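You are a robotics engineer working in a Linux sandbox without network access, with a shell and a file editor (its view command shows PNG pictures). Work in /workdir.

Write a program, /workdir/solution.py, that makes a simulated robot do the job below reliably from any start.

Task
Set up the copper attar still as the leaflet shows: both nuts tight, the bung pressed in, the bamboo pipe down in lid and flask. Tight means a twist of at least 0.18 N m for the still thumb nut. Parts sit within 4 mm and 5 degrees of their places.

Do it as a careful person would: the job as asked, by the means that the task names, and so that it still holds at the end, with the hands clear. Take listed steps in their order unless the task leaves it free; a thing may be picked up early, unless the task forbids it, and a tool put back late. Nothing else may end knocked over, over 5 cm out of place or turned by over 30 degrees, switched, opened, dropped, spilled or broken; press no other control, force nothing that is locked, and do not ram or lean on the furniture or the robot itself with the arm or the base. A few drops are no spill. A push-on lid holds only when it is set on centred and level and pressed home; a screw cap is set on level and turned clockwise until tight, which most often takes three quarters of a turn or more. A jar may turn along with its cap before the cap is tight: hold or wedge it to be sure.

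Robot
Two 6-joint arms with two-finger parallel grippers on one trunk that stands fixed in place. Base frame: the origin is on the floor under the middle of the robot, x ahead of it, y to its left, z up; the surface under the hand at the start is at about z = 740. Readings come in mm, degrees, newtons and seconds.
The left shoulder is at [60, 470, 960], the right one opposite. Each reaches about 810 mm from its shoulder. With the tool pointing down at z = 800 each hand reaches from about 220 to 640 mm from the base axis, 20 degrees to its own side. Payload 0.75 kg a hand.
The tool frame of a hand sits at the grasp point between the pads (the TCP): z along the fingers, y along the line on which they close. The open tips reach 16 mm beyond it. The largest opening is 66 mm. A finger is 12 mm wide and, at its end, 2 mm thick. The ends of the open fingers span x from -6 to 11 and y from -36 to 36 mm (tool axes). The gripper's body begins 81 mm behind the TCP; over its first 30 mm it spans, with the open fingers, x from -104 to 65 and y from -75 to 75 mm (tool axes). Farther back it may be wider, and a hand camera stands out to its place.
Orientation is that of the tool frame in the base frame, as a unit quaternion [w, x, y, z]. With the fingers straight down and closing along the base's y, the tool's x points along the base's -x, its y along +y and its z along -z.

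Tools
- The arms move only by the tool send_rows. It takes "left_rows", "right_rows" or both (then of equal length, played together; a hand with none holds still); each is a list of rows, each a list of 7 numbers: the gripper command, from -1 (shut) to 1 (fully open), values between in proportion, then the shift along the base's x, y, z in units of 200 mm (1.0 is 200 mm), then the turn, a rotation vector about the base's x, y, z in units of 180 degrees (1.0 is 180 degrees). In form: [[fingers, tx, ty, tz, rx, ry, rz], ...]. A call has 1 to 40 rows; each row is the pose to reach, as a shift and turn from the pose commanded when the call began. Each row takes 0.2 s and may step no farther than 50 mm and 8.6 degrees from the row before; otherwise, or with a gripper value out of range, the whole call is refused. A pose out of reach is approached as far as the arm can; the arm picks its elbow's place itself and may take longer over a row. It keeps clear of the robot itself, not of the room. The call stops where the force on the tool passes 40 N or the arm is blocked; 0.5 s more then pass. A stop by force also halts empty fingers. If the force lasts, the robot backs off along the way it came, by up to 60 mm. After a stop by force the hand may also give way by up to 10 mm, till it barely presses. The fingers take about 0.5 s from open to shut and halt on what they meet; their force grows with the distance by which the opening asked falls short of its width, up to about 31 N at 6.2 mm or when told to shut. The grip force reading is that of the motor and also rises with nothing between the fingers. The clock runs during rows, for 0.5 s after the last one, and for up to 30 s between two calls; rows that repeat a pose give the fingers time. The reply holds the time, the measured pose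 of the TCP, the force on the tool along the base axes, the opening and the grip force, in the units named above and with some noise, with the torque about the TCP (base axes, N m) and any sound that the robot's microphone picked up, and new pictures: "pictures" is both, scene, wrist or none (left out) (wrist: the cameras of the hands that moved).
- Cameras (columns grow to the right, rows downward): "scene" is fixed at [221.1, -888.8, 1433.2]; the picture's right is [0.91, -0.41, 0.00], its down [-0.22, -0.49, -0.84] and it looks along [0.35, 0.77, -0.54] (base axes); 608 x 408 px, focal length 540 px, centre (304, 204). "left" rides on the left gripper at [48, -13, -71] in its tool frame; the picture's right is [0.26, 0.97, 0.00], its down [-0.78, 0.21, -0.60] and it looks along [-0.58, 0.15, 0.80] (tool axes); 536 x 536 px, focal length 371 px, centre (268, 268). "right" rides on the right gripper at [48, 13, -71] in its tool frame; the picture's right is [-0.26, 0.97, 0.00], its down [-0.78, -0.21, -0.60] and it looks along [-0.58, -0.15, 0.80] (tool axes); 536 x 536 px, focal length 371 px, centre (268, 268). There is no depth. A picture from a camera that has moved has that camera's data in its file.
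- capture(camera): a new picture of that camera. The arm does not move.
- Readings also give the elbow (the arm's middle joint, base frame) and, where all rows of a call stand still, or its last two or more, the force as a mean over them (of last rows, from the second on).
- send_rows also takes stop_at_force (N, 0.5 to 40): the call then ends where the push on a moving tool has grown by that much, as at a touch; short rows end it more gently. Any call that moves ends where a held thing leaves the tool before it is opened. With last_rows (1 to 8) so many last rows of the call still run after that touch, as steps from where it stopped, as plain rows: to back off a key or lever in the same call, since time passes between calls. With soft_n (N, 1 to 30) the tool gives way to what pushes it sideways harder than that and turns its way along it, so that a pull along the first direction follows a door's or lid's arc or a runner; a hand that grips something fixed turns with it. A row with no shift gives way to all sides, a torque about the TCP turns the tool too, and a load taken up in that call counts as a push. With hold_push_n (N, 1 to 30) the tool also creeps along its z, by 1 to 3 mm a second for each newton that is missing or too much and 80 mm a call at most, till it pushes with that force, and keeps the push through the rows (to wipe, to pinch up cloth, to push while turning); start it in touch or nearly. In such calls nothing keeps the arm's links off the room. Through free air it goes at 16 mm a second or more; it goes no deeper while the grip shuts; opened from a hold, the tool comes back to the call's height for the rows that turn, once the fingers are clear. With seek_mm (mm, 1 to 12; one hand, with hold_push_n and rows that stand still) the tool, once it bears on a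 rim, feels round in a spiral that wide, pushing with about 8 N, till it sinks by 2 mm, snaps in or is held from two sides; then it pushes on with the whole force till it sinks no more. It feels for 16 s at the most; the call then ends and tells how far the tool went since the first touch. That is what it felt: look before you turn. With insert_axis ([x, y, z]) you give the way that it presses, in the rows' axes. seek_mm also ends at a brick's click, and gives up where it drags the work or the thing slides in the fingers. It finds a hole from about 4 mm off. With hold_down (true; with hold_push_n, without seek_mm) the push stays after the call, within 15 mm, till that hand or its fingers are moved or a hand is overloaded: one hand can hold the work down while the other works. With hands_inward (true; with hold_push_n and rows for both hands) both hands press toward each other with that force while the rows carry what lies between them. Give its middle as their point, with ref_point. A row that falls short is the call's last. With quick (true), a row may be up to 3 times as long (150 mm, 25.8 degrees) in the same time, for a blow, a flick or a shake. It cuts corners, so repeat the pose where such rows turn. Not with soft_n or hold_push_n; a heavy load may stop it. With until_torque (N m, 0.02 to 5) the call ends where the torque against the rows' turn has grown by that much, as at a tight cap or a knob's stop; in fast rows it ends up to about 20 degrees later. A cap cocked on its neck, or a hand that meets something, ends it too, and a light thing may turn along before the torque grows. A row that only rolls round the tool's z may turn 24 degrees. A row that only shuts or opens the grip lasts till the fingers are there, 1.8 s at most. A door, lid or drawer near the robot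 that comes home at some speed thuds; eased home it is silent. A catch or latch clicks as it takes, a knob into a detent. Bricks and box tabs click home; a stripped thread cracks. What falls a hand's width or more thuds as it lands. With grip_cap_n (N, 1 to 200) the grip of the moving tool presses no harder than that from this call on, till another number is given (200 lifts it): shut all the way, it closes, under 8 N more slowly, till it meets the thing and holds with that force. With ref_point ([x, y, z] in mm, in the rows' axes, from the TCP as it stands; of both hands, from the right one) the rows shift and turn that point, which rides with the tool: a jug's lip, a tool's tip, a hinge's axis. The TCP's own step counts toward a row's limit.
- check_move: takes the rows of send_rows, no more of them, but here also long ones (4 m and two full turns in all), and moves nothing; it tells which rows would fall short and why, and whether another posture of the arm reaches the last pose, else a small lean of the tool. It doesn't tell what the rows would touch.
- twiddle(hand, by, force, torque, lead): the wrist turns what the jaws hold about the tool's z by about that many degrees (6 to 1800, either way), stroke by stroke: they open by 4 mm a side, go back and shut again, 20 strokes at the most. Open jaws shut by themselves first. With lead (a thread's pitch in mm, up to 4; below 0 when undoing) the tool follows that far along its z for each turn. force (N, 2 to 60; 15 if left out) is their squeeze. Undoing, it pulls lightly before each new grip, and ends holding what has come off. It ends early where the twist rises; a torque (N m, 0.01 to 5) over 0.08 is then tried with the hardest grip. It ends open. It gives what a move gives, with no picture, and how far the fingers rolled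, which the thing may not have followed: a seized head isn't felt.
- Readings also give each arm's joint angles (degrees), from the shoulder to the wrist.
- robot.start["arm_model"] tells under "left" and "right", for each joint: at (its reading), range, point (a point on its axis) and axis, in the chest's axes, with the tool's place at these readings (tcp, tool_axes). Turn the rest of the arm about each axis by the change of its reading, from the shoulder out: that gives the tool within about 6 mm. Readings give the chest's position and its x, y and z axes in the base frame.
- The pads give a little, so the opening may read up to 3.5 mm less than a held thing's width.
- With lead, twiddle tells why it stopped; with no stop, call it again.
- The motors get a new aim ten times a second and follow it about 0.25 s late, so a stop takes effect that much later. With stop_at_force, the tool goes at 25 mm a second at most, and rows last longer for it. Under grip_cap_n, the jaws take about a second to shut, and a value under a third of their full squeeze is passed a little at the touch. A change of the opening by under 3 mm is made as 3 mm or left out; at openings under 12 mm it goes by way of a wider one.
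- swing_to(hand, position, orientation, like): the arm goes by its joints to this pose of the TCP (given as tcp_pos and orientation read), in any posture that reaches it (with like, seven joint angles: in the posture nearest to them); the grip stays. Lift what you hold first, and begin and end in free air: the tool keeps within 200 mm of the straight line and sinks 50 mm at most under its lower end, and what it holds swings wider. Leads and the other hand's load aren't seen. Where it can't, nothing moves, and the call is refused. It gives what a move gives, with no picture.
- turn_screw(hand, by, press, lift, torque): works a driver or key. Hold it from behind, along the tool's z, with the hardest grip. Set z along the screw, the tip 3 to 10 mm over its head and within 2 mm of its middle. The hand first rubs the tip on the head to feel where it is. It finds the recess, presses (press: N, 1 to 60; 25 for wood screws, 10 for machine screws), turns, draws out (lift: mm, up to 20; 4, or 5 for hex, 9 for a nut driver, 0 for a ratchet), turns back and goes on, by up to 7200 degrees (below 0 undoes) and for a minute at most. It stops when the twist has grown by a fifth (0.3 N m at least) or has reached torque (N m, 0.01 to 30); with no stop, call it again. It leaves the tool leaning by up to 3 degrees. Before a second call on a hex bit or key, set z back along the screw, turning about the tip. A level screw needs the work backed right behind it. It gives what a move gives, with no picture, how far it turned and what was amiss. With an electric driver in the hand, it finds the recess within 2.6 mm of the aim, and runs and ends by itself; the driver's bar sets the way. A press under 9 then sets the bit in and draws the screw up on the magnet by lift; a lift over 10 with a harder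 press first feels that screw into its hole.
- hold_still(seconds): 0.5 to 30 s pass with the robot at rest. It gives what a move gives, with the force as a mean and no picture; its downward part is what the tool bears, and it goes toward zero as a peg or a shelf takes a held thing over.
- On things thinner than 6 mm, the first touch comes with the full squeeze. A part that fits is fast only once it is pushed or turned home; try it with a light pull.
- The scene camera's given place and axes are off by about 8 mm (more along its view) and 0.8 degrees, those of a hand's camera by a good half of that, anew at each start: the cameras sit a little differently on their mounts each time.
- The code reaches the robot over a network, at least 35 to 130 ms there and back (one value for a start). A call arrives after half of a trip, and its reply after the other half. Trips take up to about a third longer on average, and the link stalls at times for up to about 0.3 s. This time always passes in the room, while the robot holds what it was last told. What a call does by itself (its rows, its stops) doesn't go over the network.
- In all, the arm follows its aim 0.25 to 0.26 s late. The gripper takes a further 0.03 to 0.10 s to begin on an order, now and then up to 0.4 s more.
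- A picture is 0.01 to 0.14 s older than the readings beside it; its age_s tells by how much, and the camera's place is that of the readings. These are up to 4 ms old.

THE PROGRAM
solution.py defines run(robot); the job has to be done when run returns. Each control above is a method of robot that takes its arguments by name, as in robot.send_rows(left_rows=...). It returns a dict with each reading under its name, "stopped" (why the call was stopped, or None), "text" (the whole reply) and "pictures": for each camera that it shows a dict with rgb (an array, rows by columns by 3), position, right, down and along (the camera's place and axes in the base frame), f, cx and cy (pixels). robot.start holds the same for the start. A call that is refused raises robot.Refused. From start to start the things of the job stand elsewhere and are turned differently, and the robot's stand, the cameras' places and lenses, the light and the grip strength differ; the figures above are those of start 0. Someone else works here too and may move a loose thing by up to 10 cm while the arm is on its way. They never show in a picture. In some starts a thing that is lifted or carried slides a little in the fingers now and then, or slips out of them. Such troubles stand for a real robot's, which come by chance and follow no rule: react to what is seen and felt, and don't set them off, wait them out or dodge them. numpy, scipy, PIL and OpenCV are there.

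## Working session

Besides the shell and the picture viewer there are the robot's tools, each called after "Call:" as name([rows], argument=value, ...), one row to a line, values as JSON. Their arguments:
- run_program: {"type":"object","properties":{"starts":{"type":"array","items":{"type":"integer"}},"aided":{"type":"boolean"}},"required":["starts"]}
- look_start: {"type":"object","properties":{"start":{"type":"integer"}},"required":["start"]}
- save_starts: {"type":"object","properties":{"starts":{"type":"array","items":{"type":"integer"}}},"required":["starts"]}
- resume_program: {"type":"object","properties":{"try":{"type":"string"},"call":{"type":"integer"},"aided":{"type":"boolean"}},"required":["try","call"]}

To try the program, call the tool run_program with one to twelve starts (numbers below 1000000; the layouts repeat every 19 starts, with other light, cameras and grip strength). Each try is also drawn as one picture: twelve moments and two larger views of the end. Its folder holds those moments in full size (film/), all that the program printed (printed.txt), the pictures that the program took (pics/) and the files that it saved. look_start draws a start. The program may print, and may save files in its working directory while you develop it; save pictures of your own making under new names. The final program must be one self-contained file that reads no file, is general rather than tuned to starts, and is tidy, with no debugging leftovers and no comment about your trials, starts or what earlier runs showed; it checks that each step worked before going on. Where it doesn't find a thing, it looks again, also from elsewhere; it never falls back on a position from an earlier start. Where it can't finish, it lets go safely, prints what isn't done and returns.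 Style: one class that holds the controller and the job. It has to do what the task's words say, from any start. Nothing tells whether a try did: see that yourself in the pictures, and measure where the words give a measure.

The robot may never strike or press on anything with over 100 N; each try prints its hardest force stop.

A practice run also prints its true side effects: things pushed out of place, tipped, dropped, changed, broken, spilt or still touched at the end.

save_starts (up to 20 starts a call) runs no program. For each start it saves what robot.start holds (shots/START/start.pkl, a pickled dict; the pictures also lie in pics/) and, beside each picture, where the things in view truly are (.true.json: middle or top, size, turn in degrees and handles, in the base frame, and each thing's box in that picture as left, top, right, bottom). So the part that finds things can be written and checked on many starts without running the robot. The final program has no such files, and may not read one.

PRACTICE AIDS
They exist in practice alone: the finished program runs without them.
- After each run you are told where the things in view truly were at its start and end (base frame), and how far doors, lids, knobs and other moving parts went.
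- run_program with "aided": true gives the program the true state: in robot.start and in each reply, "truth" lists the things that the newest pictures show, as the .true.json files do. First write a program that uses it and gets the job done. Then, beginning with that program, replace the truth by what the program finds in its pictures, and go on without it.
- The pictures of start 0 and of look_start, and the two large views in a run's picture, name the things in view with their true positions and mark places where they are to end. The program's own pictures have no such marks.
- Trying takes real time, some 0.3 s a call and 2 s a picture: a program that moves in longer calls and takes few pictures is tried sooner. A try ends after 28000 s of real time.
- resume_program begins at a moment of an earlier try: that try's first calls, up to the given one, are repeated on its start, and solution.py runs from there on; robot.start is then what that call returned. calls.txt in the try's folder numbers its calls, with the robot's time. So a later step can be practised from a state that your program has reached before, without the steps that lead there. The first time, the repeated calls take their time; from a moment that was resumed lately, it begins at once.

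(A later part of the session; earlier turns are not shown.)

```bash
cd /workdir; cat src/f_class_move.py
```

```text
class StillBuilder:
    """Moves the arms, keeps track of the parts and puts the still together."""

    def __init__(self, robot):
        self.robot = robot
        self.reply = robot.start
        self.arms = [
            Record(name=name, side=side, body=body_points(side), error=np.zeros(18), foot=SAME, tip=SAME,
                   nominal=None, mount=None, lens=None, window=None, grey=None,
                   command=None, aim=None, slack=np.zeros(6), trim=np.zeros(6), in_step=False,
                   parked=True, opening=66.0, held=None, in_hand=None)
            for name, side in (("left", 1), ("right", -1))]
        self.things = {}
        self.built = ["stove"]

    # ------------------------------------------------------------ moving

    def other(self, arm):
        return self.arms[arm is self.arms[0]]

    def reading(self, arm, what):
        return np.array(self.reply[f"{arm.name}_{what}"])

    def read_pose(self, arm):
        pose = shift(*self.reading(arm, "tcp_pos"))
        pose[:3, :3] = Rotation.from_quat(self.reading(arm, "orientation")[[1, 2, 3, 0]]).as_matrix()
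        return pose

    def joints(self, arm):
        return joint_angles(arm.side, self.read_pose(arm))

    def tool(self, arm, joints=None):
        """Where the tool truly is at these joint readings (by default: now)."""
        joints = self.joints(arm) if joints is None else joints
        return arm.foot @ tool_pose(arm.side, joints + arm.error[:6]) @ arm.tip

    @staticmethod
    def solve(arm, poses):
        """The joint readings at which the tool truly has these poses."""
        return joint_angles(arm.side, inverse(arm.foot) @ poses @ inverse(arm.tip)) - arm.error[:6]

    def swing(self, arm, joints):
        """An absolute move through free air, after which the commanded pose is known."""
        pose = tool_pose(arm.side, joints)
        orientation = Rotation.from_matrix(pose[:3, :3]).as_quat()[[3, 0, 1, 2]]
        self.reply = self.robot.swing_to(hand=arm.name, position=pose[:3, 3].tolist(),
                                         orientation=orientation.tolist())
        arm.command, arm.aim, arm.in_step = pose, self.joints(arm), True
        arm.trim = np.zeros(6)

    def send(self, arm, commands, **options):
        """Plays commanded poses as rows."""
        poses = [arm.command]
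        for command in commands:
            poses += self.between(poses[-1], command, 40)
        for first in range(1, len(poses), 20):
            batch = poses[first:first + 20]
            steps = [difference(pose, arm.command) / np.repeat([200, 180], 3) for pose in batch]
            rows = [[float(np.clip(arm.opening / 33 - 1, -1, 1)), *step.tolist()] for step in steps]
            self.reply = self.robot.send_rows(**{f"{arm.name}_rows": rows}, **options)
            arm.command = batch[-1]
            if arm.held:
                self.things[arm.held].pose = self.tool(arm) @ arm.in_hand
            if self.reply["stopped"] or "out of reach" in self.reply["text"]:
                arm.command, arm.aim, arm.in_step = self.read_pose(arm), self.joints(arm), False
                raise RuntimeError(f"the {arm.name} arm stopped: {self.reply['stopped'] or 'out of reach'}")

    def follow(self, arm, path, rest=1, **options):
        """Goes through joint readings, a row for each, allowing for sag and friction."""
        commands = []
        for joints in path:
            arm.slack = np.clip(arm.slack + (joints - arm.aim) / 0.15, -1, 1)
            arm.aim = joints
            sag, friction = servo_lag(joints)
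            commands.append(tool_pose(arm.side, joints - sag + friction * arm.slack + arm.trim))
        self.send(arm, commands + commands[-1:] * rest, **options)

    @staticmethod
    def between(start, goal, pace):
        """Poses on the straight way to the goal, at most pace mm or a fifth as many degrees apart."""
        way = difference(goal, start)
        count = int(max(length(way[:3]), 5 * length(way[3:])) / pace) + 1
        return [about(start[:3, 3], motion(way * (k + 1) / count)) @ start for k in range(count)]

    def glide(self, arm, goal, pace=8, **options):
        """Moves the tool along a straight line, as far as the joints allow."""
        poses = np.array(self.between(self.tool(arm, arm.aim), goal, pace))
        self.follow(arm, np.clip(self.solve(arm, poses), JOINT_LOW - 2, JOINT_HIGH + 2), **options)

    def rise(self, arm, by, pace=6):
        self.glide(arm, shift(z=by) @ self.tool(arm, arm.aim), pace)

    def steer(self, arm, goal, keys):
        """Trims the joints towards a pose. The large joints move in jerks, so the wrist does the fine work."""
        joints = self.joints(arm)
        error, screws = self.solve(arm, goal) - joints, joint_screws(arm.side, joints + arm.error[:6])
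        sideways = [(screws[:, :3] + np.cross(screws[:, 3:], key))[:, :2] for key in apply(goal, keys)]
        effect = np.hstack([*sideways, 20 * screws[:, 3:]]).T
        change = error * (abs(error) > (0.2, 0.5, 0.8, np.inf, np.inf, np.inf))
        change[3:] = np.linalg.lstsq(effect[:, 3:], effect @ (error - change), rcond=None)[0]
        arm.slack = np.where(change * arm.slack < -0.05, 0.2 * np.sign(change), arm.slack)
        arm.trim = np.clip(arm.trim + 0.7 * change, -4, 4)

    def lower(self, arm, goal, end, keys, within=np.inf):
        """Lowers the tool to a height over a pose, or till it is borne; tells the height that it reached.

        On the way it steers its key points to within this distance of their plumb lines.
        """
        def offsets(joints=None):
            return apply(self.tool(arm, joints), keys) - apply(goal, keys)

        aimed, height, behind = offsets(arm.aim)[:, Z].mean(), offsets()[:, Z].mean(), 0.0
        for count in range(22):
            step = min(height - end, max(0.6 * (height - end), 1.5), 6 if behind or not count else 16)
            step *= step > 0.8
            aimed -= step
            self.glide(arm, shift(z=aimed) @ goal, 4)
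            before, height = height, offsets()[:, Z].mean()
            behind = behind + step - (before - height) if before - height < 0.6 * step else 0.0
            DEBUG and print(" %.1f/%.1f" % (height, length(offsets()[:, :2]).max()), end="")
            if behind > (4 if np.isinf(within) else 9):
                break
            if height < end + 0.8 and length(offsets()[:, :2]).max() < within + 0.02 * count:
                break
            if np.isfinite(within):
                self.steer(arm, shift(z=height) @ goal, keys)
        DEBUG and print(" |", end="")
        return height

    def set_fingers(self, arm, opening):
        arm.opening = opening
        self.send(arm, [arm.command] * 3)

    def limbs(self, arm):
        """The arm as things, which block views and ways."""
        tool, gap = self.tool(arm), self.reading(arm, "finger_gap")
        return [Record(shape=FOREARM_SHAPE, pose=joint_frames(arm.side, self.joints(arm))[3]),
                Record(shape=HAND_SHAPE, pose=tool),
                *(Record(shape=FINGER_SHAPE, pose=tool @ turn(Z, angle) @ shift(y=gap / 2)) for angle in (0, 180))]

    def free_room(self, *left_out, beside=None):
        """Height maps of the table, without some things and with a wide berth round an arm."""
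        things = [thing for name, thing in self.things.items() if name not in left_out]
        if beside and not beside.parked:
            things += [Record(shape=limb.shape, pose=shift(x, y) @ limb.pose)
                       for limb in self.limbs(beside)[:2] for x in (-20, 20) for y in (-20, 20)]
        return height_maps(things)

    def hand_clearance(self, arm, maps, poses, joints):
        """How clear the hand, its load and the forearm stay at each pose."""
        points = [arm.body, finger_points(self.reading(arm, "finger_gap") if arm.held else 66)]
        if arm.held:
            points.append(apply(arm.in_hand, self.things[arm.held].shape.points[::4]))
        return clearance(maps, np.hstack([carried(poses, np.vstack(points)), forearm_points(poses, joints)]))

    def raised(self, arm, joints, height):
        """The posture with the tool lifted to a height, and drawn in where the arm is too short."""
        pose = self.tool(arm, joints)
        pose[Z, 3] = max(pose[Z, 3], height)
        inward = -turn(Z, joints[0])[:3, X]
        while self.solve(arm, pose)[2] < min(JOINT_LOW[2], joints[2] - 0.1):
            pose = shift(*inward * 3) @ pose
        return np.clip(self.solve(arm, pose), JOINT_LOW - 2, JOINT_HIGH + 2)

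    def route(self, arm, goal, height, pace):
        """Joint readings, a row apart, that lead up to a height, across and down to the goal."""
        stops = np.array([arm.aim, self.raised(arm, arm.aim, height), self.raised(arm, goal, height), goal])
        path = []
        for start, end in zip(stops, stops[1:]):
            way = difference(self.tool(arm, end), self.tool(arm, start))
            extent = max(length(way[:3]), 5 * length(way[3:]), 4 * abs(end - start).max())
            even = np.linspace(0, 1, 2 + int(1.3 * extent / pace))[1:, None]
            path += list(start + (end - start) * (even - 0.05 * np.sin(2 * np.pi * even)))

    def travel(self, arm, goal, alone=True):
        """Takes the hand to a pose by the lowest route that keeps clear of things."""
        if alone and not self.other(arm).held:
            self.park(self.other(arm))
        arm.parked = False
        if not arm.in_step:
            self.rise(arm, 50)
            self.swing(arm, arm.aim)
        maps, routes = self.free_room(arm.held, beside=self.other(arm)), []
        joints = np.clip(self.solve(arm, goal), JOINT_LOW - 2, JOINT_HIGH + 2)
        for height in TABLE + np.arange(0, 401, 40):
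            path = np.vstack([arm.aim, self.route(arm, joints, height, 12)])
            kept = self.hand_clearance(arm, maps, np.array([self.tool(arm, q) for q in path]), path)
            steps = np.arange(len(kept))
            wanted = np.minimum(np.minimum(kept[0] + steps, kept[-1] + steps[::-1]) - 2, MARGINS[-1])
            routes.append((np.maximum(wanted - kept, 0).sum(), height))
            if routes[-1][0] == 0:
                break
        arm.trim = np.zeros(6)
        self.follow(arm, self.route(arm, joints, min(routes)[1], 24 if arm.held else 38))

    def park(self, arm):
        if not arm.parked:
            self.travel(arm, reach_pose(arm.side, *PARKED), alone=False)
            arm.parked = True
```

```bash
cd /workdir; cat src/h_class_work.py src/z_run.py
```

```text
    # ------------------------------------------------------------ planning

    def posture_costs(self, arm, maps, poses, stroke, opening):
        """How awkward each tool pose is, with a straight stroke upward from it (inf: impossible)."""
        joints, costs = self.solve(arm, poses), np.full(poses.shape[:-2], np.inf)
        room = np.minimum(joint_room(joints), joint_room(self.solve(arm, shift(z=stroke) @ poses)))
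        tilt = lean(poses @ DOWN)
        able = (room > 0) & (tilt < 62)
        costs[able] = (tilt[able] / 22) ** 2 + 20 / (1 + room[able]) + crowding(maps, poses[able], arm.body, opening)
        costs[able] += np.where(clearance(maps, forearm_points(poses[able], joints[able])) < 10, np.inf, 0)
        return costs

    def grasp_costs(self, name, maps, poses, stroke):
        """Posture costs of a part's grasps, by arm, grip, tilt and yaw."""
        return np.array([[self.posture_costs(arm, maps, tools, stroke, hold.opening)
                          for tools, hold in zip(poses, GRIPS[name.split()[0]])] for arm in self.arms])

    def seat_pose(self, name):
        base = self.things[SEATS[name].base].pose
        if name == "pipe":
            span = base[:3, 3] - apply(self.things["lid"].pose, 50 * UP)
            base = shift(*base[:3, 3]) @ turn(Z, np.degrees(np.arctan2(span[Y], span[X])))
        return base @ SEATS[name].at

    def free_spots(self, name, maps):
        """Places on the table with room to set a part down, spread over what the arms reach."""
        room = cv2.distanceTransform((maps[0] < TABLE + 1).astype(np.uint8), cv2.DIST_L2, 5) * CELL
        needed = length(shape_of(name).points[:, :2]).max() + 10
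        spots = []
        for x, y in itertools.product((230, 390), range(-560, 560, 160)):
            block_of = np.stack(np.meshgrid(x + np.arange(0, 160, 8), y + np.arange(0, 160, 8)), axis=-1).reshape(-1, 2)
            spare = np.minimum(room[map_cells(block_of)], block_of[:, X] - 190) - needed
            if spare.max() > 0:
                spots.append(shift(*block_of[np.minimum(spare, 50).argmax()], TABLE))
        return spots

    def plan(self, name, aside=False):
        """Chooses arm and grasp for taking a part to its seat, or to a spot from where that works better."""
        thing, maps = self.things[name], self.free_room(name)
        if not thing.shape.period:
            level = np.cross(UP, thing.pose[:3, Z]) @ thing.pose[:3, :3]
            thing.pose = thing.pose @ turn(Z, np.degrees(np.arctan2(level[Y], level[X])))
        grasps, own = grasps_of(name)
        period = thing.shape.period
        picking = own + self.grasp_costs(name, maps, thing.pose @ grasps, 40)
        seated = shift(z=SEATS[name].short) @ self.seat_pose(name)
        placing = self.grasp_costs(name, maps, seated @ grasps, SEATS[name].top + HOVER)
        placing = best_by_symmetry(placing, period)
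        options = [] if aside else [(picking + placing, None)]
        if aside or options[0][0].min() > picking.min() + placing.min() + 5 or np.isinf(options[0][0].min()):
            for spot in self.free_spots(name, maps):
                there = self.grasp_costs(name, maps, spot @ grasps, 40)
                for yaw in range(0, period or 1, 10):
                    turned_there = np.roll(there, -yaw // 10, axis=-1)
                    onward = (own + turned_there + placing).min() - own.min() + 4
                    options.append((picking + best_by_symmetry(turned_there, period) + onward, spot @ turn(Z, yaw)))
        costs, spot = min(options, key=lambda option: option[0].min(), default=(np.array(np.inf), None))
        if np.isinf(costs.min()):
            raise RuntimeError(f"no grasp takes the {name} to its place")
        choice = np.unravel_index(costs.argmin(), costs.shape)
        return Record(arm=self.arms[choice[0]], hold=GRIPS[name.split()[0]][choice[1]],
                      grasp=grasps[choice[1:]], spot=spot, cost=costs.min())

    # ------------------------------------------------------------ handling

    def confirm(self, arm, name):
        """Looks at a part from where the hand is, and corrects its place."""
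        before = self.things[name].pose
        if self.best_pose([self.photograph(arm)], name, [before], SLIDING, (10, 6, 4)) < SEEN:
            self.things[name].pose = before
            raise RuntimeError(f"the {name} isn't where it was")

    def pick(self, name, plan):
        arm = plan.arm
        arm.opening = 66
        self.travel(arm, shift(z=40) @ self.things[name].pose @ plan.grasp)
        self.confirm(arm, name)
        arm.opening = plan.hold.opening
        self.lower(arm, self.things[name].pose @ plan.grasp, 6, FINGERTIPS, 2)
        self.confirm(arm, name)
        self.lower(arm, self.things[name].pose @ plan.grasp, 0, FINGERTIPS, 0.8)
        self.set_fingers(arm, plan.hold.width + 3)
        self.set_fingers(arm, 0)
        self.check_grip(name, plan)
        in_hand = inverse(self.tool(arm)) @ self.things[name].pose
        arm.held, arm.in_hand = name, shift(y=-apply(in_hand @ plan.grasp, FINGERTIPS)[:, Y].mean()) @ in_hand
        self.rise(arm, 40, 5)
        self.check_grip(name, plan)

    def check_grip(self, name, plan):
        if abs(self.reading(plan.arm, "finger_gap") + 1.5 - plan.hold.width) > 4.5:
            raise RuntimeError(f"the {name} isn't in the fingers")

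    def let_go(self, arm, opening):
        gap = self.reading(arm, "finger_gap")
        arm.held = None
        self.set_fingers(arm, gap + 4)
        self.set_fingers(arm, max(opening, gap + 8))
        self.rise(arm, 50)

    def measure(self, arm, bases):
        """Sees, with each camera at hand, where the held part and what it goes onto truly are."""
        views = [self.photograph(each) for each in self.arms if not each.parked]
        for stack in STACKS:
            if set(stack) & set(bases):
                stack = [name for name in stack if name in self.built]
                self.fit(views, [self.group(stack, NUDGED)], (8, 5, 3))
                DEBUG and print("  base %.2f" % self.agreement(views, stack[0]), end="")
        name, tool = arm.held, self.tool(arm)
        score = self.refit(views, name, IN_FINGERS, tool @ shift(*FINGERTIPS.mean(axis=0)))
        if score < SEEN - 0.1:
            raise RuntimeError(f"the {name} doesn't show in the fingers")
        arm.in_hand = inverse(tool) @ self.things[name].pose

    def handiest(self, arm, goal, stroke, opening):
        """Of the turns that leave the held part the same at its goal, the one that suits the arm best."""
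        spins = turn(Z, np.arange(0, 360, shape_of(arm.held).period or 5))
        costs = self.posture_costs(arm, self.free_room(arm.held), goal @ spins @ inverse(arm.in_hand), stroke, opening)
        if np.isinf(costs.min()):
            raise RuntimeError(f"the {arm.held} sits too awkwardly in the fingers")
        return spins[costs.argmin()]

    def set_down(self, arm, spot, opening):
        tool = spot @ self.handiest(arm, spot, HOVER, opening) @ inverse(arm.in_hand)
        self.travel(arm, shift(z=HOVER + 10) @ tool)
        self.lower(arm, tool, 3, FINGERTIPS, 3)
        self.lower(arm, tool, -5, FINGERTIPS)
        self.let_go(arm, opening)

    def misfit(self, name):
        """How far a part is from its seat: sideways, in height, and by its lean."""
        offset = inverse(self.seat_pose(name)) @ self.things[name].pose
        keys = SEATS[name].keys
        sideways = length((apply(offset, keys)[:, None] - keys)[..., :2]).min(axis=1).max()
        return sideways, (apply(offset, keys) - keys)[:, Z].mean(), lean(offset)

    def sits(self, name, short=0.0):
        sideways, height, slant = self.misfit(name)
        DEBUG and print("  misfit %.1f z%.1f t%.1f" % (sideways, height, slant))
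        return sideways < 3.5 and -3 < height < short + 2.5 and slant < 4

    def put_in(self, name, plan):
        """Threads the held part into its seat, and keeps hold of it till it is seen to be there."""
        arm, place = plan.arm, SEATS[name]
        bases = [place.base] + ["lid"] * (name == "pipe")
        hover = place.top + HOVER
        spin = self.handiest(arm, shift(z=place.short) @ self.seat_pose(name), hover, plan.hold.opening)

        def goal():
            return self.seat_pose(name) @ spin @ inverse(arm.in_hand)

        def down_to(height, within=np.inf):
            return self.lower(arm, goal(), height, apply(arm.in_hand, place.keys), within) < height + 2

        self.travel(arm, shift(z=hover) @ goal())
        self.check_grip(name, plan)
        self.look_at(name, [Record(arm=arm, joints=arm.aim)], elevation=25)
        for _ in range(5):
            self.measure(arm, bases)
            if place.play < 2:
                down_to(place.gate + 8, 1.5)
                self.measure(arm, bases)
            if down_to(place.gate + 2.5, 0.4 * place.play):
                down_to(place.short, 1.2 if place.play >= 2 or place.short else np.inf)
            self.measure(arm, bases)
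            if self.sits(name, place.top if name in (*NUTS, "bung") else place.short):
                return
            self.glide(arm, shift(z=hover - self.misfit(name)[1] + 4) @ self.tool(arm, arm.aim), 5)
            arm.trim = np.zeros(6)
        raise RuntimeError(f"the {name} doesn't go into its seat")

    def inspect(self, name):
        """Looks at a part that has been let go; tells whether it is in its seat."""
        views = self.look_at(name, [self.photograph(arm) for arm in self.arms if not arm.parked])
        score = self.refit(views, name, IN_SEAT)
        return self.sits(name) and score > SEEN



def run(robot):
    StillBuilder(robot).run()
```

```bash
cd /workdir; cat src/g_class_see.py
```

```text
    # ------------------------------------------------------------ seeing

    def photograph(self, arm):
        picture = self.robot.capture(camera=arm.name)["pictures"][arm.name]
        if arm.mount is None:
            arm.mount = arm.nominal = inverse(self.read_pose(arm)) @ camera_pose(picture)
        joints = joint_angles(arm.side, camera_pose(picture) @ inverse(arm.nominal))
        view = Record(arm=arm, joints=joints, gap=self.reading(arm, "finger_gap"), rgb=picture["rgb"],
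                      lens=np.array([picture["f"], picture["cx"] - 0.5, picture["cy"] - 0.5]),
                      blinds=self.limbs(self.other(arm)), distances={})
        if arm.grey is not None:
            self.develop(view)
        return view

    @staticmethod
    def develop(view):
        """Adds what the searches work on; the colour flags are 0 where the fingers hide the scene."""
        view.image = cv2.GaussianBlur(16 * np.sqrt(view.rgb.astype(np.float32)), (0, 0), 0.7)
        view.flags = colour_flags(view.rgb, view.arm.grey) * ~finger_mask(view.arm.mount, view)

    def camera(self, view):
        return self.tool(view.arm, view.joints) @ view.arm.mount

    def calibrate_camera(self, arm):
        """Finds how the camera sits on the hand, from the fingers against the wall."""
        fits = []
        for place in FACING_WALL:
            self.travel(arm, reach_pose(arm.side, *place))
            views = []
            for opening in (20, 43, 66):
                self.set_fingers(arm, opening)
                views.append(self.photograph(arm))
            fits.append(fit_mount(views, arm.mount))
            if fits[-1][1] > 0.85:
                break
        arm.mount = max(fits, key=lambda fit: fit[1])[0]
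        arm.lens, arm.window = views[-1].lens, np.uint8(~finger_mask(arm.mount, views[-1]))

    def survey(self, arm):
        """Pictures of the arm's half of the table, from many sides."""
        views = []
        for place in SURVEY:
            pose = reach_pose(arm.side, *place)[None]
            if self.hand_clearance(arm, self.free_room(), pose, self.solve(arm, pose))[0] == MARGINS[-1]:
                self.travel(arm, pose[0])
                views.append(self.photograph(arm))
        return views

    def edges_in(self, view, name, border=-4):
        """The points of a thing's outline that a picture should show, a few pixels apart."""
        thing, camera = self.things[name], self.camera(view)
        eye, turned_by = camera[:3, 3], thing.pose[:3, :3].T
        points, tangents, outward, colours, rim = outline(thing.shape, apply(inverse(thing.pose), eye))
        points = apply(thing.pose, points)
        local = apply(inverse(camera), points)
        pixels, scale = project(view.lens, local), view.lens[0] / np.maximum(local[:, Z], 1)
        use = (local[:, Z] > 20) & (abs(pixels - view.lens[1:]) < view.lens[1:] + border).all(axis=1)
        use = np.flatnonzero(use & (np.arange(len(use)) * 0.618 % 1 < scale * EDGE_STEP / 2.5))
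        if border < 0 and len(use):
            use = use[sample(view.flags, pixels[use, None])[:, 0] > 0]
        for other in (*self.things.values(), *view.blinds):
            to_eye = eye - points[use]
            use = use[first_hit(other, points[use], unit(to_eye)) > length(to_eye)]
        normals = edge_normals(view.lens, local[use], tangents[use] @ turned_by @ camera[:3, :3])
        inward = -(normals * local[use, :2]).sum(axis=1) / local[use, Z]
        slopes = np.c_[normals, inward] @ camera[:3, :3].T * scale[use, None]
        sign = np.where((slopes * (outward[use] @ turned_by)).sum(axis=1) < 0, -1, 1)[:, None]
        return Record(points=points[use], pixels=pixels[use], normals=normals * sign, slopes=slopes * sign,
                      colours=colours[use], rim=rim[use], scale=scale[use], count=len(use))

    def match(self, view, name, reach):
        """How far the picture's edges lie from a thing's outline, and the weight of each finding."""
        seen = self.edges_in(view, name, reach if reach > 10 else -4)
        if seen.count < 8:
            return seen, np.zeros(seen.count), np.zeros(seen.count)
        if reach > 10:
            moved, score = best_shift(view.flags, seen, reach)
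            return seen, seen.normals @ moved, np.full(seen.count, max(score - 0.2, 0) / seen.count)
        offsets, found = find_edges(view.image, seen.pixels, seen.normals, reach, 5, view.flags, seen.colours)
        return seen, offsets, found * np.where(seen.rim, 1, 0.5) / (2 + 0.5 * seen.scale ** 2)

    def agreement(self, views, name):
        """The share of a thing's outline that the pictures show where it should be."""
        agreeing, total = 0, 5
        for view in views:
            seen, offsets, weights = self.match(view, name, 4)
            worth = np.where(seen.rim, 1, 0.3)
            agreeing += worth[(weights > 0) & (abs(offsets) < 0.8 + 0.5 * seen.scale)].sum()
            total += worth.sum()
        return agreeing / total

    def group(self, names, spread, frame=None):
        """Things that a fit moves as one, by about this spread along and round the frame's axes."""
        first = self.things[names[0]]
        if frame is None:
            frame = shift(*apply(first.pose, first.shape.middle))
            spread = spread * (1, 1, 1, 1, 1, first.shape.period > 0 or lean(first.pose) > 15)
        return Record(names=names, spread=np.array(spread, float), frame=frame)

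    def fit(self, views, groups, reaches, calibrate=False):
        """Moves groups of things, and if asked the arms' errors, till outlines lie on the pictures' edges."""
        spread = np.concatenate([ARM_ERROR_SPREAD * calibrate] * 2 + [group.spread for group in groups])
        state = np.zeros(len(spread))
        state[:36] = np.concatenate([arm.error / ARM_ERROR_SPREAD for arm in self.arms])
        for reach in reaches:
            rows = []
            for view, (k, group) in itertools.product(views, enumerate(groups)):
                arm, first = view.arm, 18 * (view.arm.side < 0)
                screws = np.vstack([joint_screws(arm.side, view.joints + arm.error[:6]),
                                    frame_screws(shift(*shoulder(arm.side))),
                                    frame_screws(self.tool(arm, view.joints))])
                for name in group.names:
                    seen, offsets, weights = self.match(view, name, reach)
                    pull = np.c_[seen.slopes, np.cross(seen.points, seen.slopes)]
                    slopes = np.zeros((seen.count, len(spread)))
                    slopes[:, first:first + 18] = -pull @ screws.T
                    slopes[:, 36 + 6 * k:42 + 6 * k] = pull @ frame_screws(group.frame).T
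                    rows.append((slopes * spread, offsets, weights))
            step = robust_step(*map(np.concatenate, zip(*rows)), state, max(0.6, reach / 5))
            state += step
            step *= spread
            for arm, change in zip(self.arms, step[:36].reshape(2, 18)):
                arm.error = arm.error + change
                arm.foot, arm.tip = about(shoulder(arm.side), motion(arm.error[6:12])), motion(arm.error[12:])
            for group, change in zip(groups, step[36:].reshape(-1, 6)):
                moved = group.frame @ motion(change) @ inverse(group.frame)
                group.frame = moved @ group.frame
                for name in group.names:
                    self.things[name].pose = moved @ self.things[name].pose

    def strays(self, view, name, poses, limit):
        """For each of many poses, how far a thing's outline strays from the picture's edges."""
        seen = self.edges_in(view, name)
        if seen.count < 8:
            return 0
        use = np.arange(0, seen.count, 1 + seen.count // 160)
        own = apply(inverse(self.things[name].pose), seen.points[use])
        pixels = project(view.lens, carried(inverse(self.camera(view)) @ poses, own))
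        column, row = np.clip(pixels + 0.5, 0, len(view.rgb) - 1).astype(int).transpose(2, 0, 1)
        facing = np.round(np.arctan2(*seen.normals[use].T[::-1]) * 8 / np.pi).astype(int) % 8
        apart = np.zeros(row.shape)
        for colours in set(seen.colours[use]):
            if colours not in view.distances:
                view.distances[colours] = edge_distances(view, colours)
            those = seen.colours[use] == colours
            apart[:, those] = view.distances[colours][facing[those], row[:, those], column[:, those]]
        costs = np.where(sample(view.flags, pixels) > 0, np.minimum(apart / (1.5 + limit * seen.scale[use]), 1), 0.7)
        return costs @ np.where(seen.rim[use], 1, 0.5)

    def hunt(self, views, name, spread, frame):
        """Searches widely round a thing's pose, in ever narrower rounds of random trials."""
        chance, thing = np.random.default_rng(0), self.things[name]
        start, kept = inverse(frame) @ thing.pose, np.zeros((30, 6))
        for width in 0.65 ** np.arange(8):
            trials = np.vstack([kept, np.repeat(kept, 80, axis=0) + chance.normal(size=(2400, 6)) * width])
            moves = np.tile(SAME, (len(trials), 1, 1))
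            moves[:, :3, 3] = trials[:, :3] * spread[:3]
            moves[:, :3, :3] = Rotation.from_rotvec(trials[:, 3:] * spread[3:], degrees=True).as_matrix()
            poses = frame @ moves @ start
            costs = sum(self.strays(view, name, poses, 6 * width) for view in views) + length(trials)
            kept, thing.pose = trials[np.argsort(costs)[:30]], poses[costs.argmin()]

    def refit(self, views, name, spread, frame=None):
        """Fits a thing that has probably stayed put, but may have moved; tells how well it then shows."""
        thing, results = self.things[name], []
        start = thing.pose
        for freedom in (0.1, 1, 3):
            thing.pose = start
            group = self.group([name], spread * freedom, frame)
            if freedom >= 1:
                self.hunt(views, name, group.spread, group.frame)
            self.fit(views, [self.group([name], spread * 0.15, frame)], (4, 3, 3))
            results.append((self.agreement(views, name) - 0.03 * min(freedom, 2), thing.pose))
            score, thing.pose = max(results, key=lambda result: result[0])
            if freedom >= 1 and score > SURE - 0.1:
                break
        DEBUG and print("  fits", [round(float(r[0]), 2) for r in results], end="")
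        return score

    def suppose(self, name, pose):
        self.things[name] = Record(shape=shape_of(name), pose=pose)

    def likely_poses(self, views, name, attitudes, count):
        """Where on the table the pictures' colours fit a thing's ground plan, in any of the attitudes."""
        shape, layers = shape_of(name), {}
        cameras = [inverse(self.camera(view)) for view in views]
        yaws = turn(Z, np.arange(0, shape.period or 1, 5))
        poses = [yaw @ attitude for attitude in attitudes for yaw in yaws]
        best, which = np.zeros(VOTE_CELLS, np.float32), np.zeros(VOTE_CELLS, int)
        for k, pose in enumerate(poses):
            score = np.zeros(VOTE_CELLS, np.float32)
            marks = plan_marks(shape, pose)
            for colour, height, inside, outside in marks:
                if (colour, height) not in layers:
                    layers[colour, height] = colour_layer(views, cameras, colour, TABLE + height)
                for (i, j), add in ((inside, np.add), (outside, np.subtract)):
                    add(score, layers[colour, height][i:i + VOTE_CELLS[0], j:j + VOTE_CELLS[1]], out=score)
            score /= len(marks)
            which[score > best] = k
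            best = np.maximum(best, score)
        peaks = np.argwhere((best == cv2.dilate(best, np.ones((9, 9), np.uint8))) & (best > 0.06))
        peaks = sorted(peaks, key=lambda peak: -best[tuple(peak)])[:count]
        return [shift(*VOTE_CORNER + VOTE_CELL * peak, TABLE) @ poses[which[tuple(peak)]] for peak in peaks]

    def find_landmark(self, views, name):
        """A rough place for a large thing, from pictures whose cameras may be degrees off."""
        guesses = []
        for view in views[::2]:
            guesses += [pose for pose in self.likely_poses([view], name, [SAME], 1)
                        if all(length(difference(pose, guess)) > 40 for guess in guesses)]

        def support(pose):
            self.suppose(name, pose)
            scores = (best_shift(view.flags, self.edges_in(view, name, 50), 50)[1] for view in views)
            return 0 if self.overlaps(name, 0.5) else sum(score ** 2 for score in scores)

        if guesses:
            self.suppose(name, max(guesses, key=support))

    def overlaps(self, name, share):
        """Whether a thing's middle is nearer to another's than this share of their sizes."""
        thing = self.things[name]
        return any(length((apply(other.pose, other.shape.middle) - apply(thing.pose, thing.shape.middle))[:2])
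                   < share * 2 * min(other.shape.radius, thing.shape.radius)
                   for other in self.things.values() if other is not thing)

    def calibrate_arms(self, views):
        """Finds the joints' true zeros, as those with which all pictures agree on the landmarks."""
        for arm in self.arms:
            own = [view for view in views if view.arm is arm]
            table = [(x, y, TABLE) for x in range(260, 640, 12) for y in range(-560, 561, 12)]
            greys = np.vstack([sample(view.rgb * ~finger_mask(arm.mount, view)[..., None],
                                      project(view.lens, apply(inverse(self.camera(view)), table))[None])[0]
                               for view in own])
            arm.grey = table_grey(greys[greys.min(axis=1) > 0])
            for view in own:
                self.develop(view)
        for name in LANDMARKS:
            self.find_landmark(views, name)
        self.fit(views, [self.group([name], SLIDING) for name in self.things], (60, 30, 14, 8, 5), calibrate=True)

    def best_pose(self, views, name, guesses, spread, reaches, enough=1.0):
        """Fits a thing from each guess and keeps the best; tells how well that agrees with the pictures."""
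        best, best_pose = 0.0, None
        for guess in guesses:
            self.suppose(name, guess)
            before, score = -1.0, 0.25
            while score > before + 0.05:
                self.fit(views, [self.group([name], spread)], reaches)
                before, score = score, self.agreement(views, name)
                if score > SURE:
                    break
            if best_pose is None or score > best:
                best, best_pose = score, self.things[name].pose
            if best > enough:
                break
        if best_pose is not None:
            self.suppose(name, best_pose)
        return best

    def find_attitude(self, views, name):
        """Tries a thing that may have tipped over every way up, where it lies."""
        thing = self.things[name]
        views = sorted(views, key=lambda view: -self.edges_in(view, name).count)[:4]
        tips = [SAME, turn(Y, 180)] + [turn(Z, yaw) @ turn(Y, tilt) for tilt in (47, 95) for yaw in range(0, 360, 45)]
        middle = apply(thing.pose, thing.shape.middle)
        guesses = [shift(*middle) @ tip @ shift(*-thing.shape.middle) for tip in tips]
        score = self.best_pose(views, name, guesses, TUMBLING, (12, 7, 5, 3))
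        if lean(self.things[name].pose) > 15:
            return score
        middle = apply(self.things[name].pose, thing.shape.middle)
        return self.best_pose(views, name, [shift(*middle - thing.shape.middle)], SLIDING + (0, 0, 5, 0, 0, 0), (4, 3))

    def find(self, views, name):
        """Searches the pictures for a thing anywhere on the table; tells whether it was found."""
        self.things.pop(name, None)
        heights, points = self.free_room()[0], shape_of(name).points

        def stands_free(pose):
            placed = apply(pose, points)
            return (placed[:, Z] < heights[map_cells(placed)] - 2).mean() < 0.3

        guesses = self.likely_poses(views, name, [shift(z=z) for z in STANDS_AT.get(name, (0,))], 30)
        guesses = list(filter(stands_free, guesses))[:8]
        if name in NUTS:
            results = []
            for guess in guesses[:4]:
                if self.best_pose(views, name, [guess], SLIDING + (0, 0, 5, 0, 0, 0), (8, 4)) > 0.2:
                    self.find_attitude(views, name)
                results.append((self.agreement(views, name), self.things[name].pose))
                if results[-1][0] > SURE:
                    break
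            score, self.things[name].pose = max(results, key=lambda result: result[0])
        else:
            flips = turn(Z, [0, 180] if shape_of(name).period == 360 else [0])
            guesses = [guess @ flip for guess in guesses for flip in flips]
            score = self.best_pose(views, name, guesses, SLIDING, (8, 4), SURE)
        if score < SEEN:
            self.things.pop(name, None)
        return score >= SEEN

    def viewpoints(self, arm, name, taken, elevation):
        """Tool poses from which the arm can look at a thing, and how much each would show."""
        thing = self.things[name]
        middle = apply(thing.pose, thing.shape.middle)
        ahead = middle - shoulder(arm.side)
        facing = shift(*middle) @ turn(Z, np.degrees(np.arctan2(ahead[Y], ahead[X])))
        poses = np.array([facing @ turn(X, roll) @ turn(Y, -tilt) @ turn(Z, yaw) @ DOWN
                          @ shift(*-apply(arm.mount, np.multiply(sight, distance + thing.shape.radius)))
                          for roll in (-20, 0, 20) for tilt in (-20, 0, 15, 30, 45)
                          for yaw in (-150, -100, -60, -30, 0, 30, 60, 100, 150)
                          for distance in (120, 170, 260) for sight in (UP, (0, -0.28, 0.96))])
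        joints = self.solve(arm, poses)
        poses, joints = poses[joint_room(joints) > 0], joints[joint_room(joints) > 0]
        if not len(poses):
            return []
        eyes = (poses @ arm.mount)[:, :3, 3]
        points = apply(thing.pose, thing.shape.points[::1 + len(thing.shape.points) // 60])
        rays = unit(eyes[:, None] - points).reshape(-1, 3)
        shown = sample(arm.window, project(arm.lens, carried(inverse(poses @ arm.mount), points))).ravel() > 0
        for other in (*self.things.values(), *self.limbs(self.other(arm))):
            if other is not thing:
                shown &= np.isinf(first_hit(other, np.tile(points, (len(eyes), 1)), rays))
        directions = unit(eyes - middle)
        worth = shown.reshape(len(eyes), len(points)).mean(axis=1) - length(eyes - middle) / 700
        worth -= abs(directions[:, Z] - np.sin(np.radians(elevation))) + abs(joints - arm.aim).max(axis=1) / 1000
        for view in taken:
            worth -= 0.5 * np.maximum(0, 1 - length(directions - unit(self.camera(view)[:3, 3] - middle)) / 0.9)
        maps = self.free_room(beside=self.other(arm) if self.other(arm).held else None)
        clear = self.hand_clearance(arm, maps, poses, joints) == MARGINS[-1]
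        return [(value, arm, pose) for value, pose in zip(worth[clear], poses[clear])]

    def look_at(self, name, views, count=1, elevation=55):
        """Adds close pictures of a thing's place, each from a new side."""
        for _ in range(count):
            choices = [choice for arm in self.arms if not arm.held
                       for choice in self.viewpoints(arm, name, views, elevation)]
            if choices:
                _, arm, pose = max(choices, key=lambda choice: choice[0] - 0.1 * choice[1].parked)
                arm.opening = 66
                self.travel(arm, pose)
                views = views + [self.photograph(arm)]
        return views

    def take_stock(self):
        """Calibrates cameras and arms, and finds everything on the table."""
        views = []
        for arm in self.arms:
            self.swing(arm, self.solve(arm, reach_pose(arm.side, *PARKED)))
        for arm in reversed(self.arms):
            self.calibrate_camera(arm)
            views += self.survey(arm)
        self.calibrate_arms(views)
        self.things = {}
        for name in [name for name in SHAPES if name != "nut"]:
            self.find(views, name)
        self.fit(views, [self.group([name], SLIDING) for name in self.things], (6, 4, 3), calibrate=True)
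        for name in NUTS:
            self.find(views, name)
        return views
```

```bash
cd /workdir; cat dev/hooks.py; echo ------; cat dev/x_a.py; echo ------; cat dev/x_r.py; echo -----; cat dev/logw.py; echo ----; cat dev/sub.py; echo ----; cat dev/sh.py; echo ---; cat dev/j6.py; tail -5 runs/018_start0/calls.txt; ls runs/018_start0
```

```text
# ---- dev hooks
import time as _t, pickle as _pk
DEBUG=True
np.set_printoptions(suppress=True,linewidth=200)
_N={'clay stove':'stove','spirit burner':'burner','still pot':'pot','steam sieve':'sieve','petal basket':'basket','sealing ring':'ring','still lid':'lid','cooling tub':'tub','receiver flask':'flask','bamboo pipe':'pipe','still thumb nut':'nut','cork bung':'bung','nut holder':'holder','pipe holder':'rack','leaflet':'leaflet'}
def _f(a,n=1): return '('+','.join('%.*f'%(n,x) for x in a)+')'
_LOG=open('dev.txt','w')
_print=print
def print(*a,**k): _print(*a,**k,file=_LOG,flush=True)
def _state(b): return dict(arms=[dict(vars(a)) for a in b.arms],things={n:t.pose for n,t in b.things.items()},rest={k:v for k,v in vars(b).items() if k not in('arms','things','robot','reply')})
def save(b,tag):
    _pk.dump(_state(b),open('state_%s.pkl'%tag,'wb'));print('\n== saved',tag,'call',b.robot.n,'t=%d'%b.reply['time_s'],'cpu %d'%_t.process_time())
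def restore(b,f):
    s=_pk.load(open(f,'rb'))
    for a,d in zip(b.arms,s['arms']): vars(a).update(d);a.body=body_points(a.side)
    for n,p in s['things'].items(): b.suppose(n,p)
    vars(b).update(s['rest'])
def _wrap(name,show):
    f=getattr(StillBuilder,name)
    def g(self,*a,**k):
        try: r=f(self,*a,**k)
        except RuntimeError:
            if name in('confirm','measure'): _snap(self,'FAIL '+name,2)
            raise
        show(self,r,*a,**k);return r
    setattr(StillBuilder,name,g)
_last={}
_V=open('views.pkl','wb')
def _snap(b,tag,n=1):
    _pk.dump((tag,b.robot.n,_state(b),[(c,v.arm.name,v.joints,v.gap,v.lens,[x.pose for x in v.blinds]) for c,v in _last['v'][-n:]]),_V);_V.flush()
_wrap('photograph',lambda b,r,*a:_last.update(v=(_last.get('v',[])+[(b.robot.n,r)])[-4:]))
_wrap('agreement',lambda b,r,*a:_last.update(s=r))
_wrap('plan',lambda b,r,n,*a,**k:print(' plan',n,r.arm.name,'cost %.1f'%r.cost,'tilt %.0f'%lean(r.grasp@DOWN),'w',r.hold.width,'at',_f(b.things[n].pose[:3,3],0),'lean %.0f'%lean(b.things[n].pose),'' if r.spot is None else 'via'+_f(r.spot[:2,3],0)) or _last.update(g=r.grasp))
_wrap('confirm',lambda b,r,a,n:print('  confirm#%d %.2f'%(b.robot.n,_last['s']),end='') or _snap(b,'confirm '+n))
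_wrap('pick',lambda b,r,n,p:print('  gap',b.reading(p.arm,'finger_gap')))
_P=shift(3,0,13)
_wrap('measure',lambda b,r,a,*k:print('  hold#%d'%(b.robot.n),_f(difference(inverse(_P)@a.in_hand@_last.get('g',inverse(a.in_hand))@_P,SAME))) or _snap(b,'hold '+a.held,2))
_wrap('inspect',lambda b,r,n:print('  inspect#%d %.2f'%(b.robot.n,_last['s']),r) or _snap(b,'inspect '+n,3))
def _sound(b,r,*a,**k):
    for k,v in b.reply.items():
        if 'sound' in k or 'heard' in k: print('  SOUND#%d'%b.robot.n,v)
_wrap('send',_sound)
------
def run(robot):
    b=StillBuilder(Logged(robot));V=b.take_stock()
    print({n:round(float(b.agreement(V,n)),2) for n in b.things},[(_f(b.things[n].pose[:3,3]),int(lean(b.things[n].pose))) for n in NUTS if n in b.things])
    for n in SEATS:
        save(b,n)
        if n in NUTS: break
        for k in range(3):
          try:
            p=b.plan(n);b.pick(n,p)
            if p.spot is not None: b.set_down(p.arm,p.spot,p.hold.opening);continue
            b.put_in(n,p);b.let_go(p.arm,p.hold.opening);b.inspect(n);b.built.append(n);break
          except RuntimeError as e:
            print('TROUBLE',e)
            if 'left the tool' in str(e): p.arm.held=None
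            if p.arm.held: return
            if not b.find(b.look_at(n,[],3),n): return
------
def run(robot):
    b=StillBuilder(Logged(robot));restore(b,'/workdir/runs/017_start0/state_sieve.pkl')
    for n in SEATS:
        if n in b.built: continue
        save(b,n)
        if n in NUTS: break
        for k in range(3):
          try:
            p=b.plan(n);b.pick(n,p)
            if p.spot is not None: b.set_down(p.arm,p.spot,p.hold.opening);continue
            b.put_in(n,p);b.let_go(p.arm,p.hold.opening);b.inspect(n);b.built.append(n);break
          except RuntimeError as e:
            print('TROUBLE',e)
            if 'left the tool' in str(e): p.arm.held=None
            if p.arm.held: return
            if not b.find(b.look_at(n,[],3),n): return
-----
import pickle, os, numpy as np
class Logged:
    """dev wrapper: logs all calls and replies (pictures without pixels) to log.pkl"""
    def __init__(s,robot):
        s._r=robot; s.start=robot.start; s.Refused=robot.Refused; s.n=0
        s._f=open('log.pkl','wb'); s._put('start',{},robot.start)
    def _put(s,name,kw,r):
        r=dict(r)
        if r.get('pictures'):
            import cv2
            r['pictures']={k:{a:(b if a!='rgb' else cv2.imencode('.png',b[...,::-1],[cv2.IMWRITE_PNG_COMPRESSION,1])[1]) for a,b in v.items()} for k,v in r['pictures'].items()}
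        pickle.dump((s.n,name,kw,r),s._f); s._f.flush()
    def __getattr__(s,name):
        f=getattr(s._r,name)
        def g(**kw):
            r=f(**kw)
            if name!='check_move': s.n+=1
            s._put(name,kw,r); return r
        return g
def load(d):
    import cv2,glob
    if isinstance(d,int): d=glob.glob('/workdir/runs/%03d_*'%d)[0]
    out=[]
    with open(d+'/log.pkl','rb') as f:
        while True:
            try: e=pickle.load(f)
            except EOFError: break
            for v in (e[3].get('pictures') or {}).values(): v['rgb']=np.ascontiguousarray(cv2.imdecode(v['rgb'],1)[...,::-1])
            out.append(e)
    return out
----
import os
os.chdir('/workdir/src')
def sub(f,a,b,c=1):
    f=[x for x in os.listdir('.') if x.startswith(f) and x.endswith('.py')][0]
    s=open(f).read();assert a in s,(f,a);open(f,'w').write(s.replace(a,b,c))
def cut(f,a,z,b):
    "replace from a up to (not including) z"
    f=[x for x in os.listdir('.') if x.startswith(f) and x.endswith('.py')][0]
    s=open(f).read();i=s.index(a);j=s.index(z,i+1) if z else len(s);open(f,'w').write(s[:i]+b+s[j:])
----
"""sh.py run call... : overlays of the snapshots"""
from off import *
def snaps(d):
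    d='/workdir/runs/'+d;f=open(d+'/views.pkl','rb');pics={e[0]:e[3]['pictures'] for e in load(d) if e[1]=='capture'};out={}
    while True:
        try: tag,n,s,vs=pickle.load(f)
        except EOFError: return out
        b=StillBuilder(Record(start={}))
        for a,x in zip(b.arms,s['arms']): vars(a).update(x)
        for k,p in s['things'].items(): b.suppose(k,p)
        vars(b).update(s['rest'])
        for c,a,q,gap,lens,bl in vs:
            v=Record(arm=b.arms[a=='right'],joints=q,gap=gap,lens=lens,rgb=pics[c][a]['rgb'],tag=tag,n=c,distances={},blinds=[Record(shape=x,pose=p) for x,p in zip((FOREARM_SHAPE,HAND_SHAPE,FINGER_SHAPE,FINGER_SHAPE),bl)]);out[c]=(b,v)
if __name__=='__main__':
    ims=[];lab=[];sc=float(os.environ.get('SC',1))
    for a in sys.argv[1:]:
        if 'start' in a: S=snaps(a);continue
        b,v=S[max(k for k in S if k<=int(a))];b.develop(v);ims.append(draw(b,v,sc));lab.append('%d %s'%(v.n,v.tag))
    mont(ims,'../v/m.png',int(os.environ.get('C',3)),1,lab)
---
from off import *
np.set_printoptions(suppress=True,linewidth=200,precision=2,floatmode='fixed',sign=' ')
d,st,a0,a1=sys.argv[1],sys.argv[2],int(sys.argv[3]),int(sys.argv[4])
cmd={};prev={}
if st!='-': cmd={a['name']:a['command'] for a in pickle.load(open('/workdir/runs/'+st,'rb'))['arms']}
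for n,name,kw,r in load('/workdir/runs/'+d):
    b=StillBuilder(Record(start=r))
    for arm in b.arms:
        h=arm.name
        if name=='swing_to' and kw['hand']==h:
            P=shift(*kw['position']);P[:3,:3]=Rotation.from_quat(np.array(kw['orientation'])[[1,2,3,0]]).as_matrix();cmd[h]=P
        elif name=='send_rows' and h+'_rows' in kw and h in cmd:
            w=np.array(kw[h+'_rows'][-1][1:])*np.repeat([200,180],3);cmd[h]=about(cmd[h][:3,3],motion(w))@cmd[h]
            q=b.joints(arm);c=joint_angles(arm.side,cmd[h])
            if a0<=n<=a1: print(n,'c',c,'read',*b.reading(arm,'joint angles'),'p',*b.reading(arm,'tcp_pos'))
            prev[h]=q,c
391 663.1 s capture
392 668.6 s send_rows
393 670.4 s send_rows
394 675.2 s send_rows
395 675.3 s capture
calls.txt
dev.txt
film
film.png
log.pkl
pics
printed.txt
solution.py
state_basket.pkl
state_lid.pkl
state_nut 1.pkl
state_ring.pkl
state_sieve.pkl
views.pkl
```

```bash
cd /workdir; cat runs/018_start0/dev.txt; ls runs; ls dev
```

```text
== saved sieve call 0 t=306 cpu 0
 plan sieve left cost 5.7 tilt 25 w 9.6 at (637,444,740) lean 0 
  confirm#4 0.94 35.4/0.5 19.2/1.1 9.6/1.1 8.1/0.7 6.3/0.8 |  confirm#10 0.95 2.6/0.9 2.6/1.2 -0.3/1.3 -0.3/0.9 -1.1/0.1 |  gap 9.0
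  base 0.87  fits [0.9, 0.87]  hold#25 (-1.7,0.0,-1.5,-0.5,-0.3,-0.2)
 123.8/0.9 106.8/0.3 93.1/0.8 83.5/0.6 83.4/0.3 83.4/0.3 80.3/0.5 | 70.3/0.1 57.1/0.3 43.0/0.8 26.1/0.9 10.2/0.2 3.4/1.0 1.1/0.3 -0.0/0.4 |  base 0.86  fits [0.92, 0.87]  hold#42 (-1.8,0.0,-1.6,-0.5,-0.5,-0.1)
  misfit 0.2 z0.1 t0.4
  fits [0.96, 0.94]  misfit 0.6 z0.5 t0.1
  inspect#52 0.97 True

== saved basket call 52 t=396 cpu 7
 plan basket left cost 6.5 tilt 20 w 19 at (464,437,740) lean 0 
  confirm#54 0.83 31.9/1.2 16.2/1.3 11.1/0.6 5.8/2.5 5.3/0.5 |  confirm#60 0.89 3.3/0.7 1.1/0.5 0.1/0.1 |  gap 17.7
  base 0.89  fits [0.73, 0.68]  hold#74 (0.7,0.2,-0.2,0.1,0.1,0.3)
 102.8/0.7 86.5/2.4 81.3/0.9 77.9/0.5 73.0/0.7 | 68.4/0.4 56.6/0.6 43.1/1.3 29.3/0.4 14.4/0.7 3.7/0.9 1.6/0.7 -0.1/1.2 |  base 0.89  fits [0.73, 0.71]  hold#89 (0.7,0.1,-0.2,0.4,0.1,-0.0)
  misfit 1.0 z-0.1 t0.1
  fits [0.83, 0.81]  misfit 1.6 z0.1 t0.2
  inspect#99 0.84 True

== saved ring call 99 t=478 cpu 15
 plan ring left cost 13.6 tilt 15 w 10.8 at (359,90,740) lean 0 
  confirm#102 0.93 32.9/1.3 16.5/0.6 9.5/1.1 7.4/1.1 5.3/2.1 |  confirm#108 0.92 2.8/1.0 1.2/0.6 0.4/0.3 |  gap 8.7
  base 0.83  fits [0.61, 0.9]  hold#121 (0.8,0.3,-0.8,-0.5,-0.2,-4.2)
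 32.6/1.7 24.8/1.0 18.3/0.7 13.4/0.9 |  base 0.85  fits [0.96, 0.94]  hold#127 (0.7,0.3,-1.0,-0.5,-0.3,-4.1)
 13.0/0.3 11.0/0.2 7.6/0.4 | 6.7/0.2 4.5/0.5 |  base 0.83  fits [0.96, 0.93]  hold#134 (0.7,0.2,-0.9,-0.6,-0.3,-4.2)
  misfit 0.3 z4.3 t0.2
  fits [0.65, 0.91]  misfit 0.0 z0.7 t0.1
  inspect#144 0.94 True

== saved lid call 144 t=553 cpu 23
 plan lid left cost 4.4 tilt 25 w 26 at (353,265,740) lean 0 
  confirm#146 0.78 32.5/2.0 16.7/0.4 10.0/0.4 7.3/1.5 5.8/1.0 |  confirm#152 0.97 1.5/0.9 0.9/1.1 -0.2/1.2 0.0/1.1 -1.4/0.8 |  gap 25.4
  base 0.77  fits [0.9, 0.88]  hold#167 (-1.0,-0.0,-1.4,-0.3,0.3,0.3)
 31.1/2.2 31.1/2.0 30.8/1.3 26.9/0.9 |  base 0.70  fits [0.9, 0.87]  hold#173 (-1.0,-0.0,-1.2,-0.3,0.2,0.2)
 25.2/1.8 21.6/1.5 22.1/0.5 22.1/0.5 21.8/1.0 21.5/1.2 21.6/1.0 21.6/1.0 21.7/1.0 23.4/3.3 22.5/2.0 19.7/1.5 19.7/2.8 20.6/1.6 21.3/2.3 20.2/2.1 20.3/0.9 19.9/1.3 19.9/1.2 20.9/1.6 21.0/1.5 21.0/1.5 | 19.2/1.5 |  base 0.73  fits [0.91, 0.88]  hold#198 (-1.1,0.0,-1.2,-0.2,0.2,0.2)
  misfit 1.4 z19.2 t0.5
  base 0.84  fits [0.89, 0.86]  hold#201 (-0.9,0.0,-1.3,-0.1,0.2,0.1)
 37.2/0.7 29.0/0.7 28.6/0.4 |  base 0.75  fits [0.9, 0.88]  hold#206 (-0.9,0.1,-1.5,-0.2,0.3,0.2)
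 23.1/1.8 22.8/1.9 23.1/1.2 24.2/0.8 25.3/1.7 22.7/1.9 20.9/0.6 20.9/0.6 20.8/0.9 20.9/0.9 21.6/1.5 21.1/0.4 | 18.2/1.9 12.3/1.2 4.3/1.9 1.9/1.9 1.3/2.0 0.6/2.7 |  base 0.81  fits [0.92, 0.9]  hold#226 (-1.0,0.1,-1.3,0.1,1.7,-0.4)
  misfit 2.0 z0.4 t0.7
  fits [0.85, 0.82]  misfit 2.3 z0.3 t0.6
  inspect#235 0.85 True

== saved nut 1 call 235 t=675 cpu 38
002_start11
003_start0
004_start17
005_start6
006_start0
006_start10
006_start14
006_start3
007_start0
008_start0
009_start0
009_start14
010_start0
011_start15
012_start11
012_start15
012_start22
012_start8
013_start0
013_start11
014_start19
015_start0
016_start0
016_start11
017_start0
017_start11
018_start0
__pycache__
ba.pkl
ba.py
ba2.pkl
ba2.py
ba3.pkl
build.sh
cu.py
e1.py
geo.py
hooks.py
j1.py
j2.py
j3.py
j4.py
j5.py
j6.py
k1.py
kin.py
lay.py
logw.py
models0.py
mont.py
mv.py
o1.py
o2.py
o3.py
o4.pkl
o4.py
o5.py
o6.py
o7.py
o8.py
off.py
pf.py
rz.py
sh.py
still.py
sub.py
sv.py
t1.py
t2.py
t3.py
t4.py
t5.py
t6.py
t7.py
t8.py
t9.py
tr.py
x_a.py
x_b.py
x_r.py
x_survey.py
```

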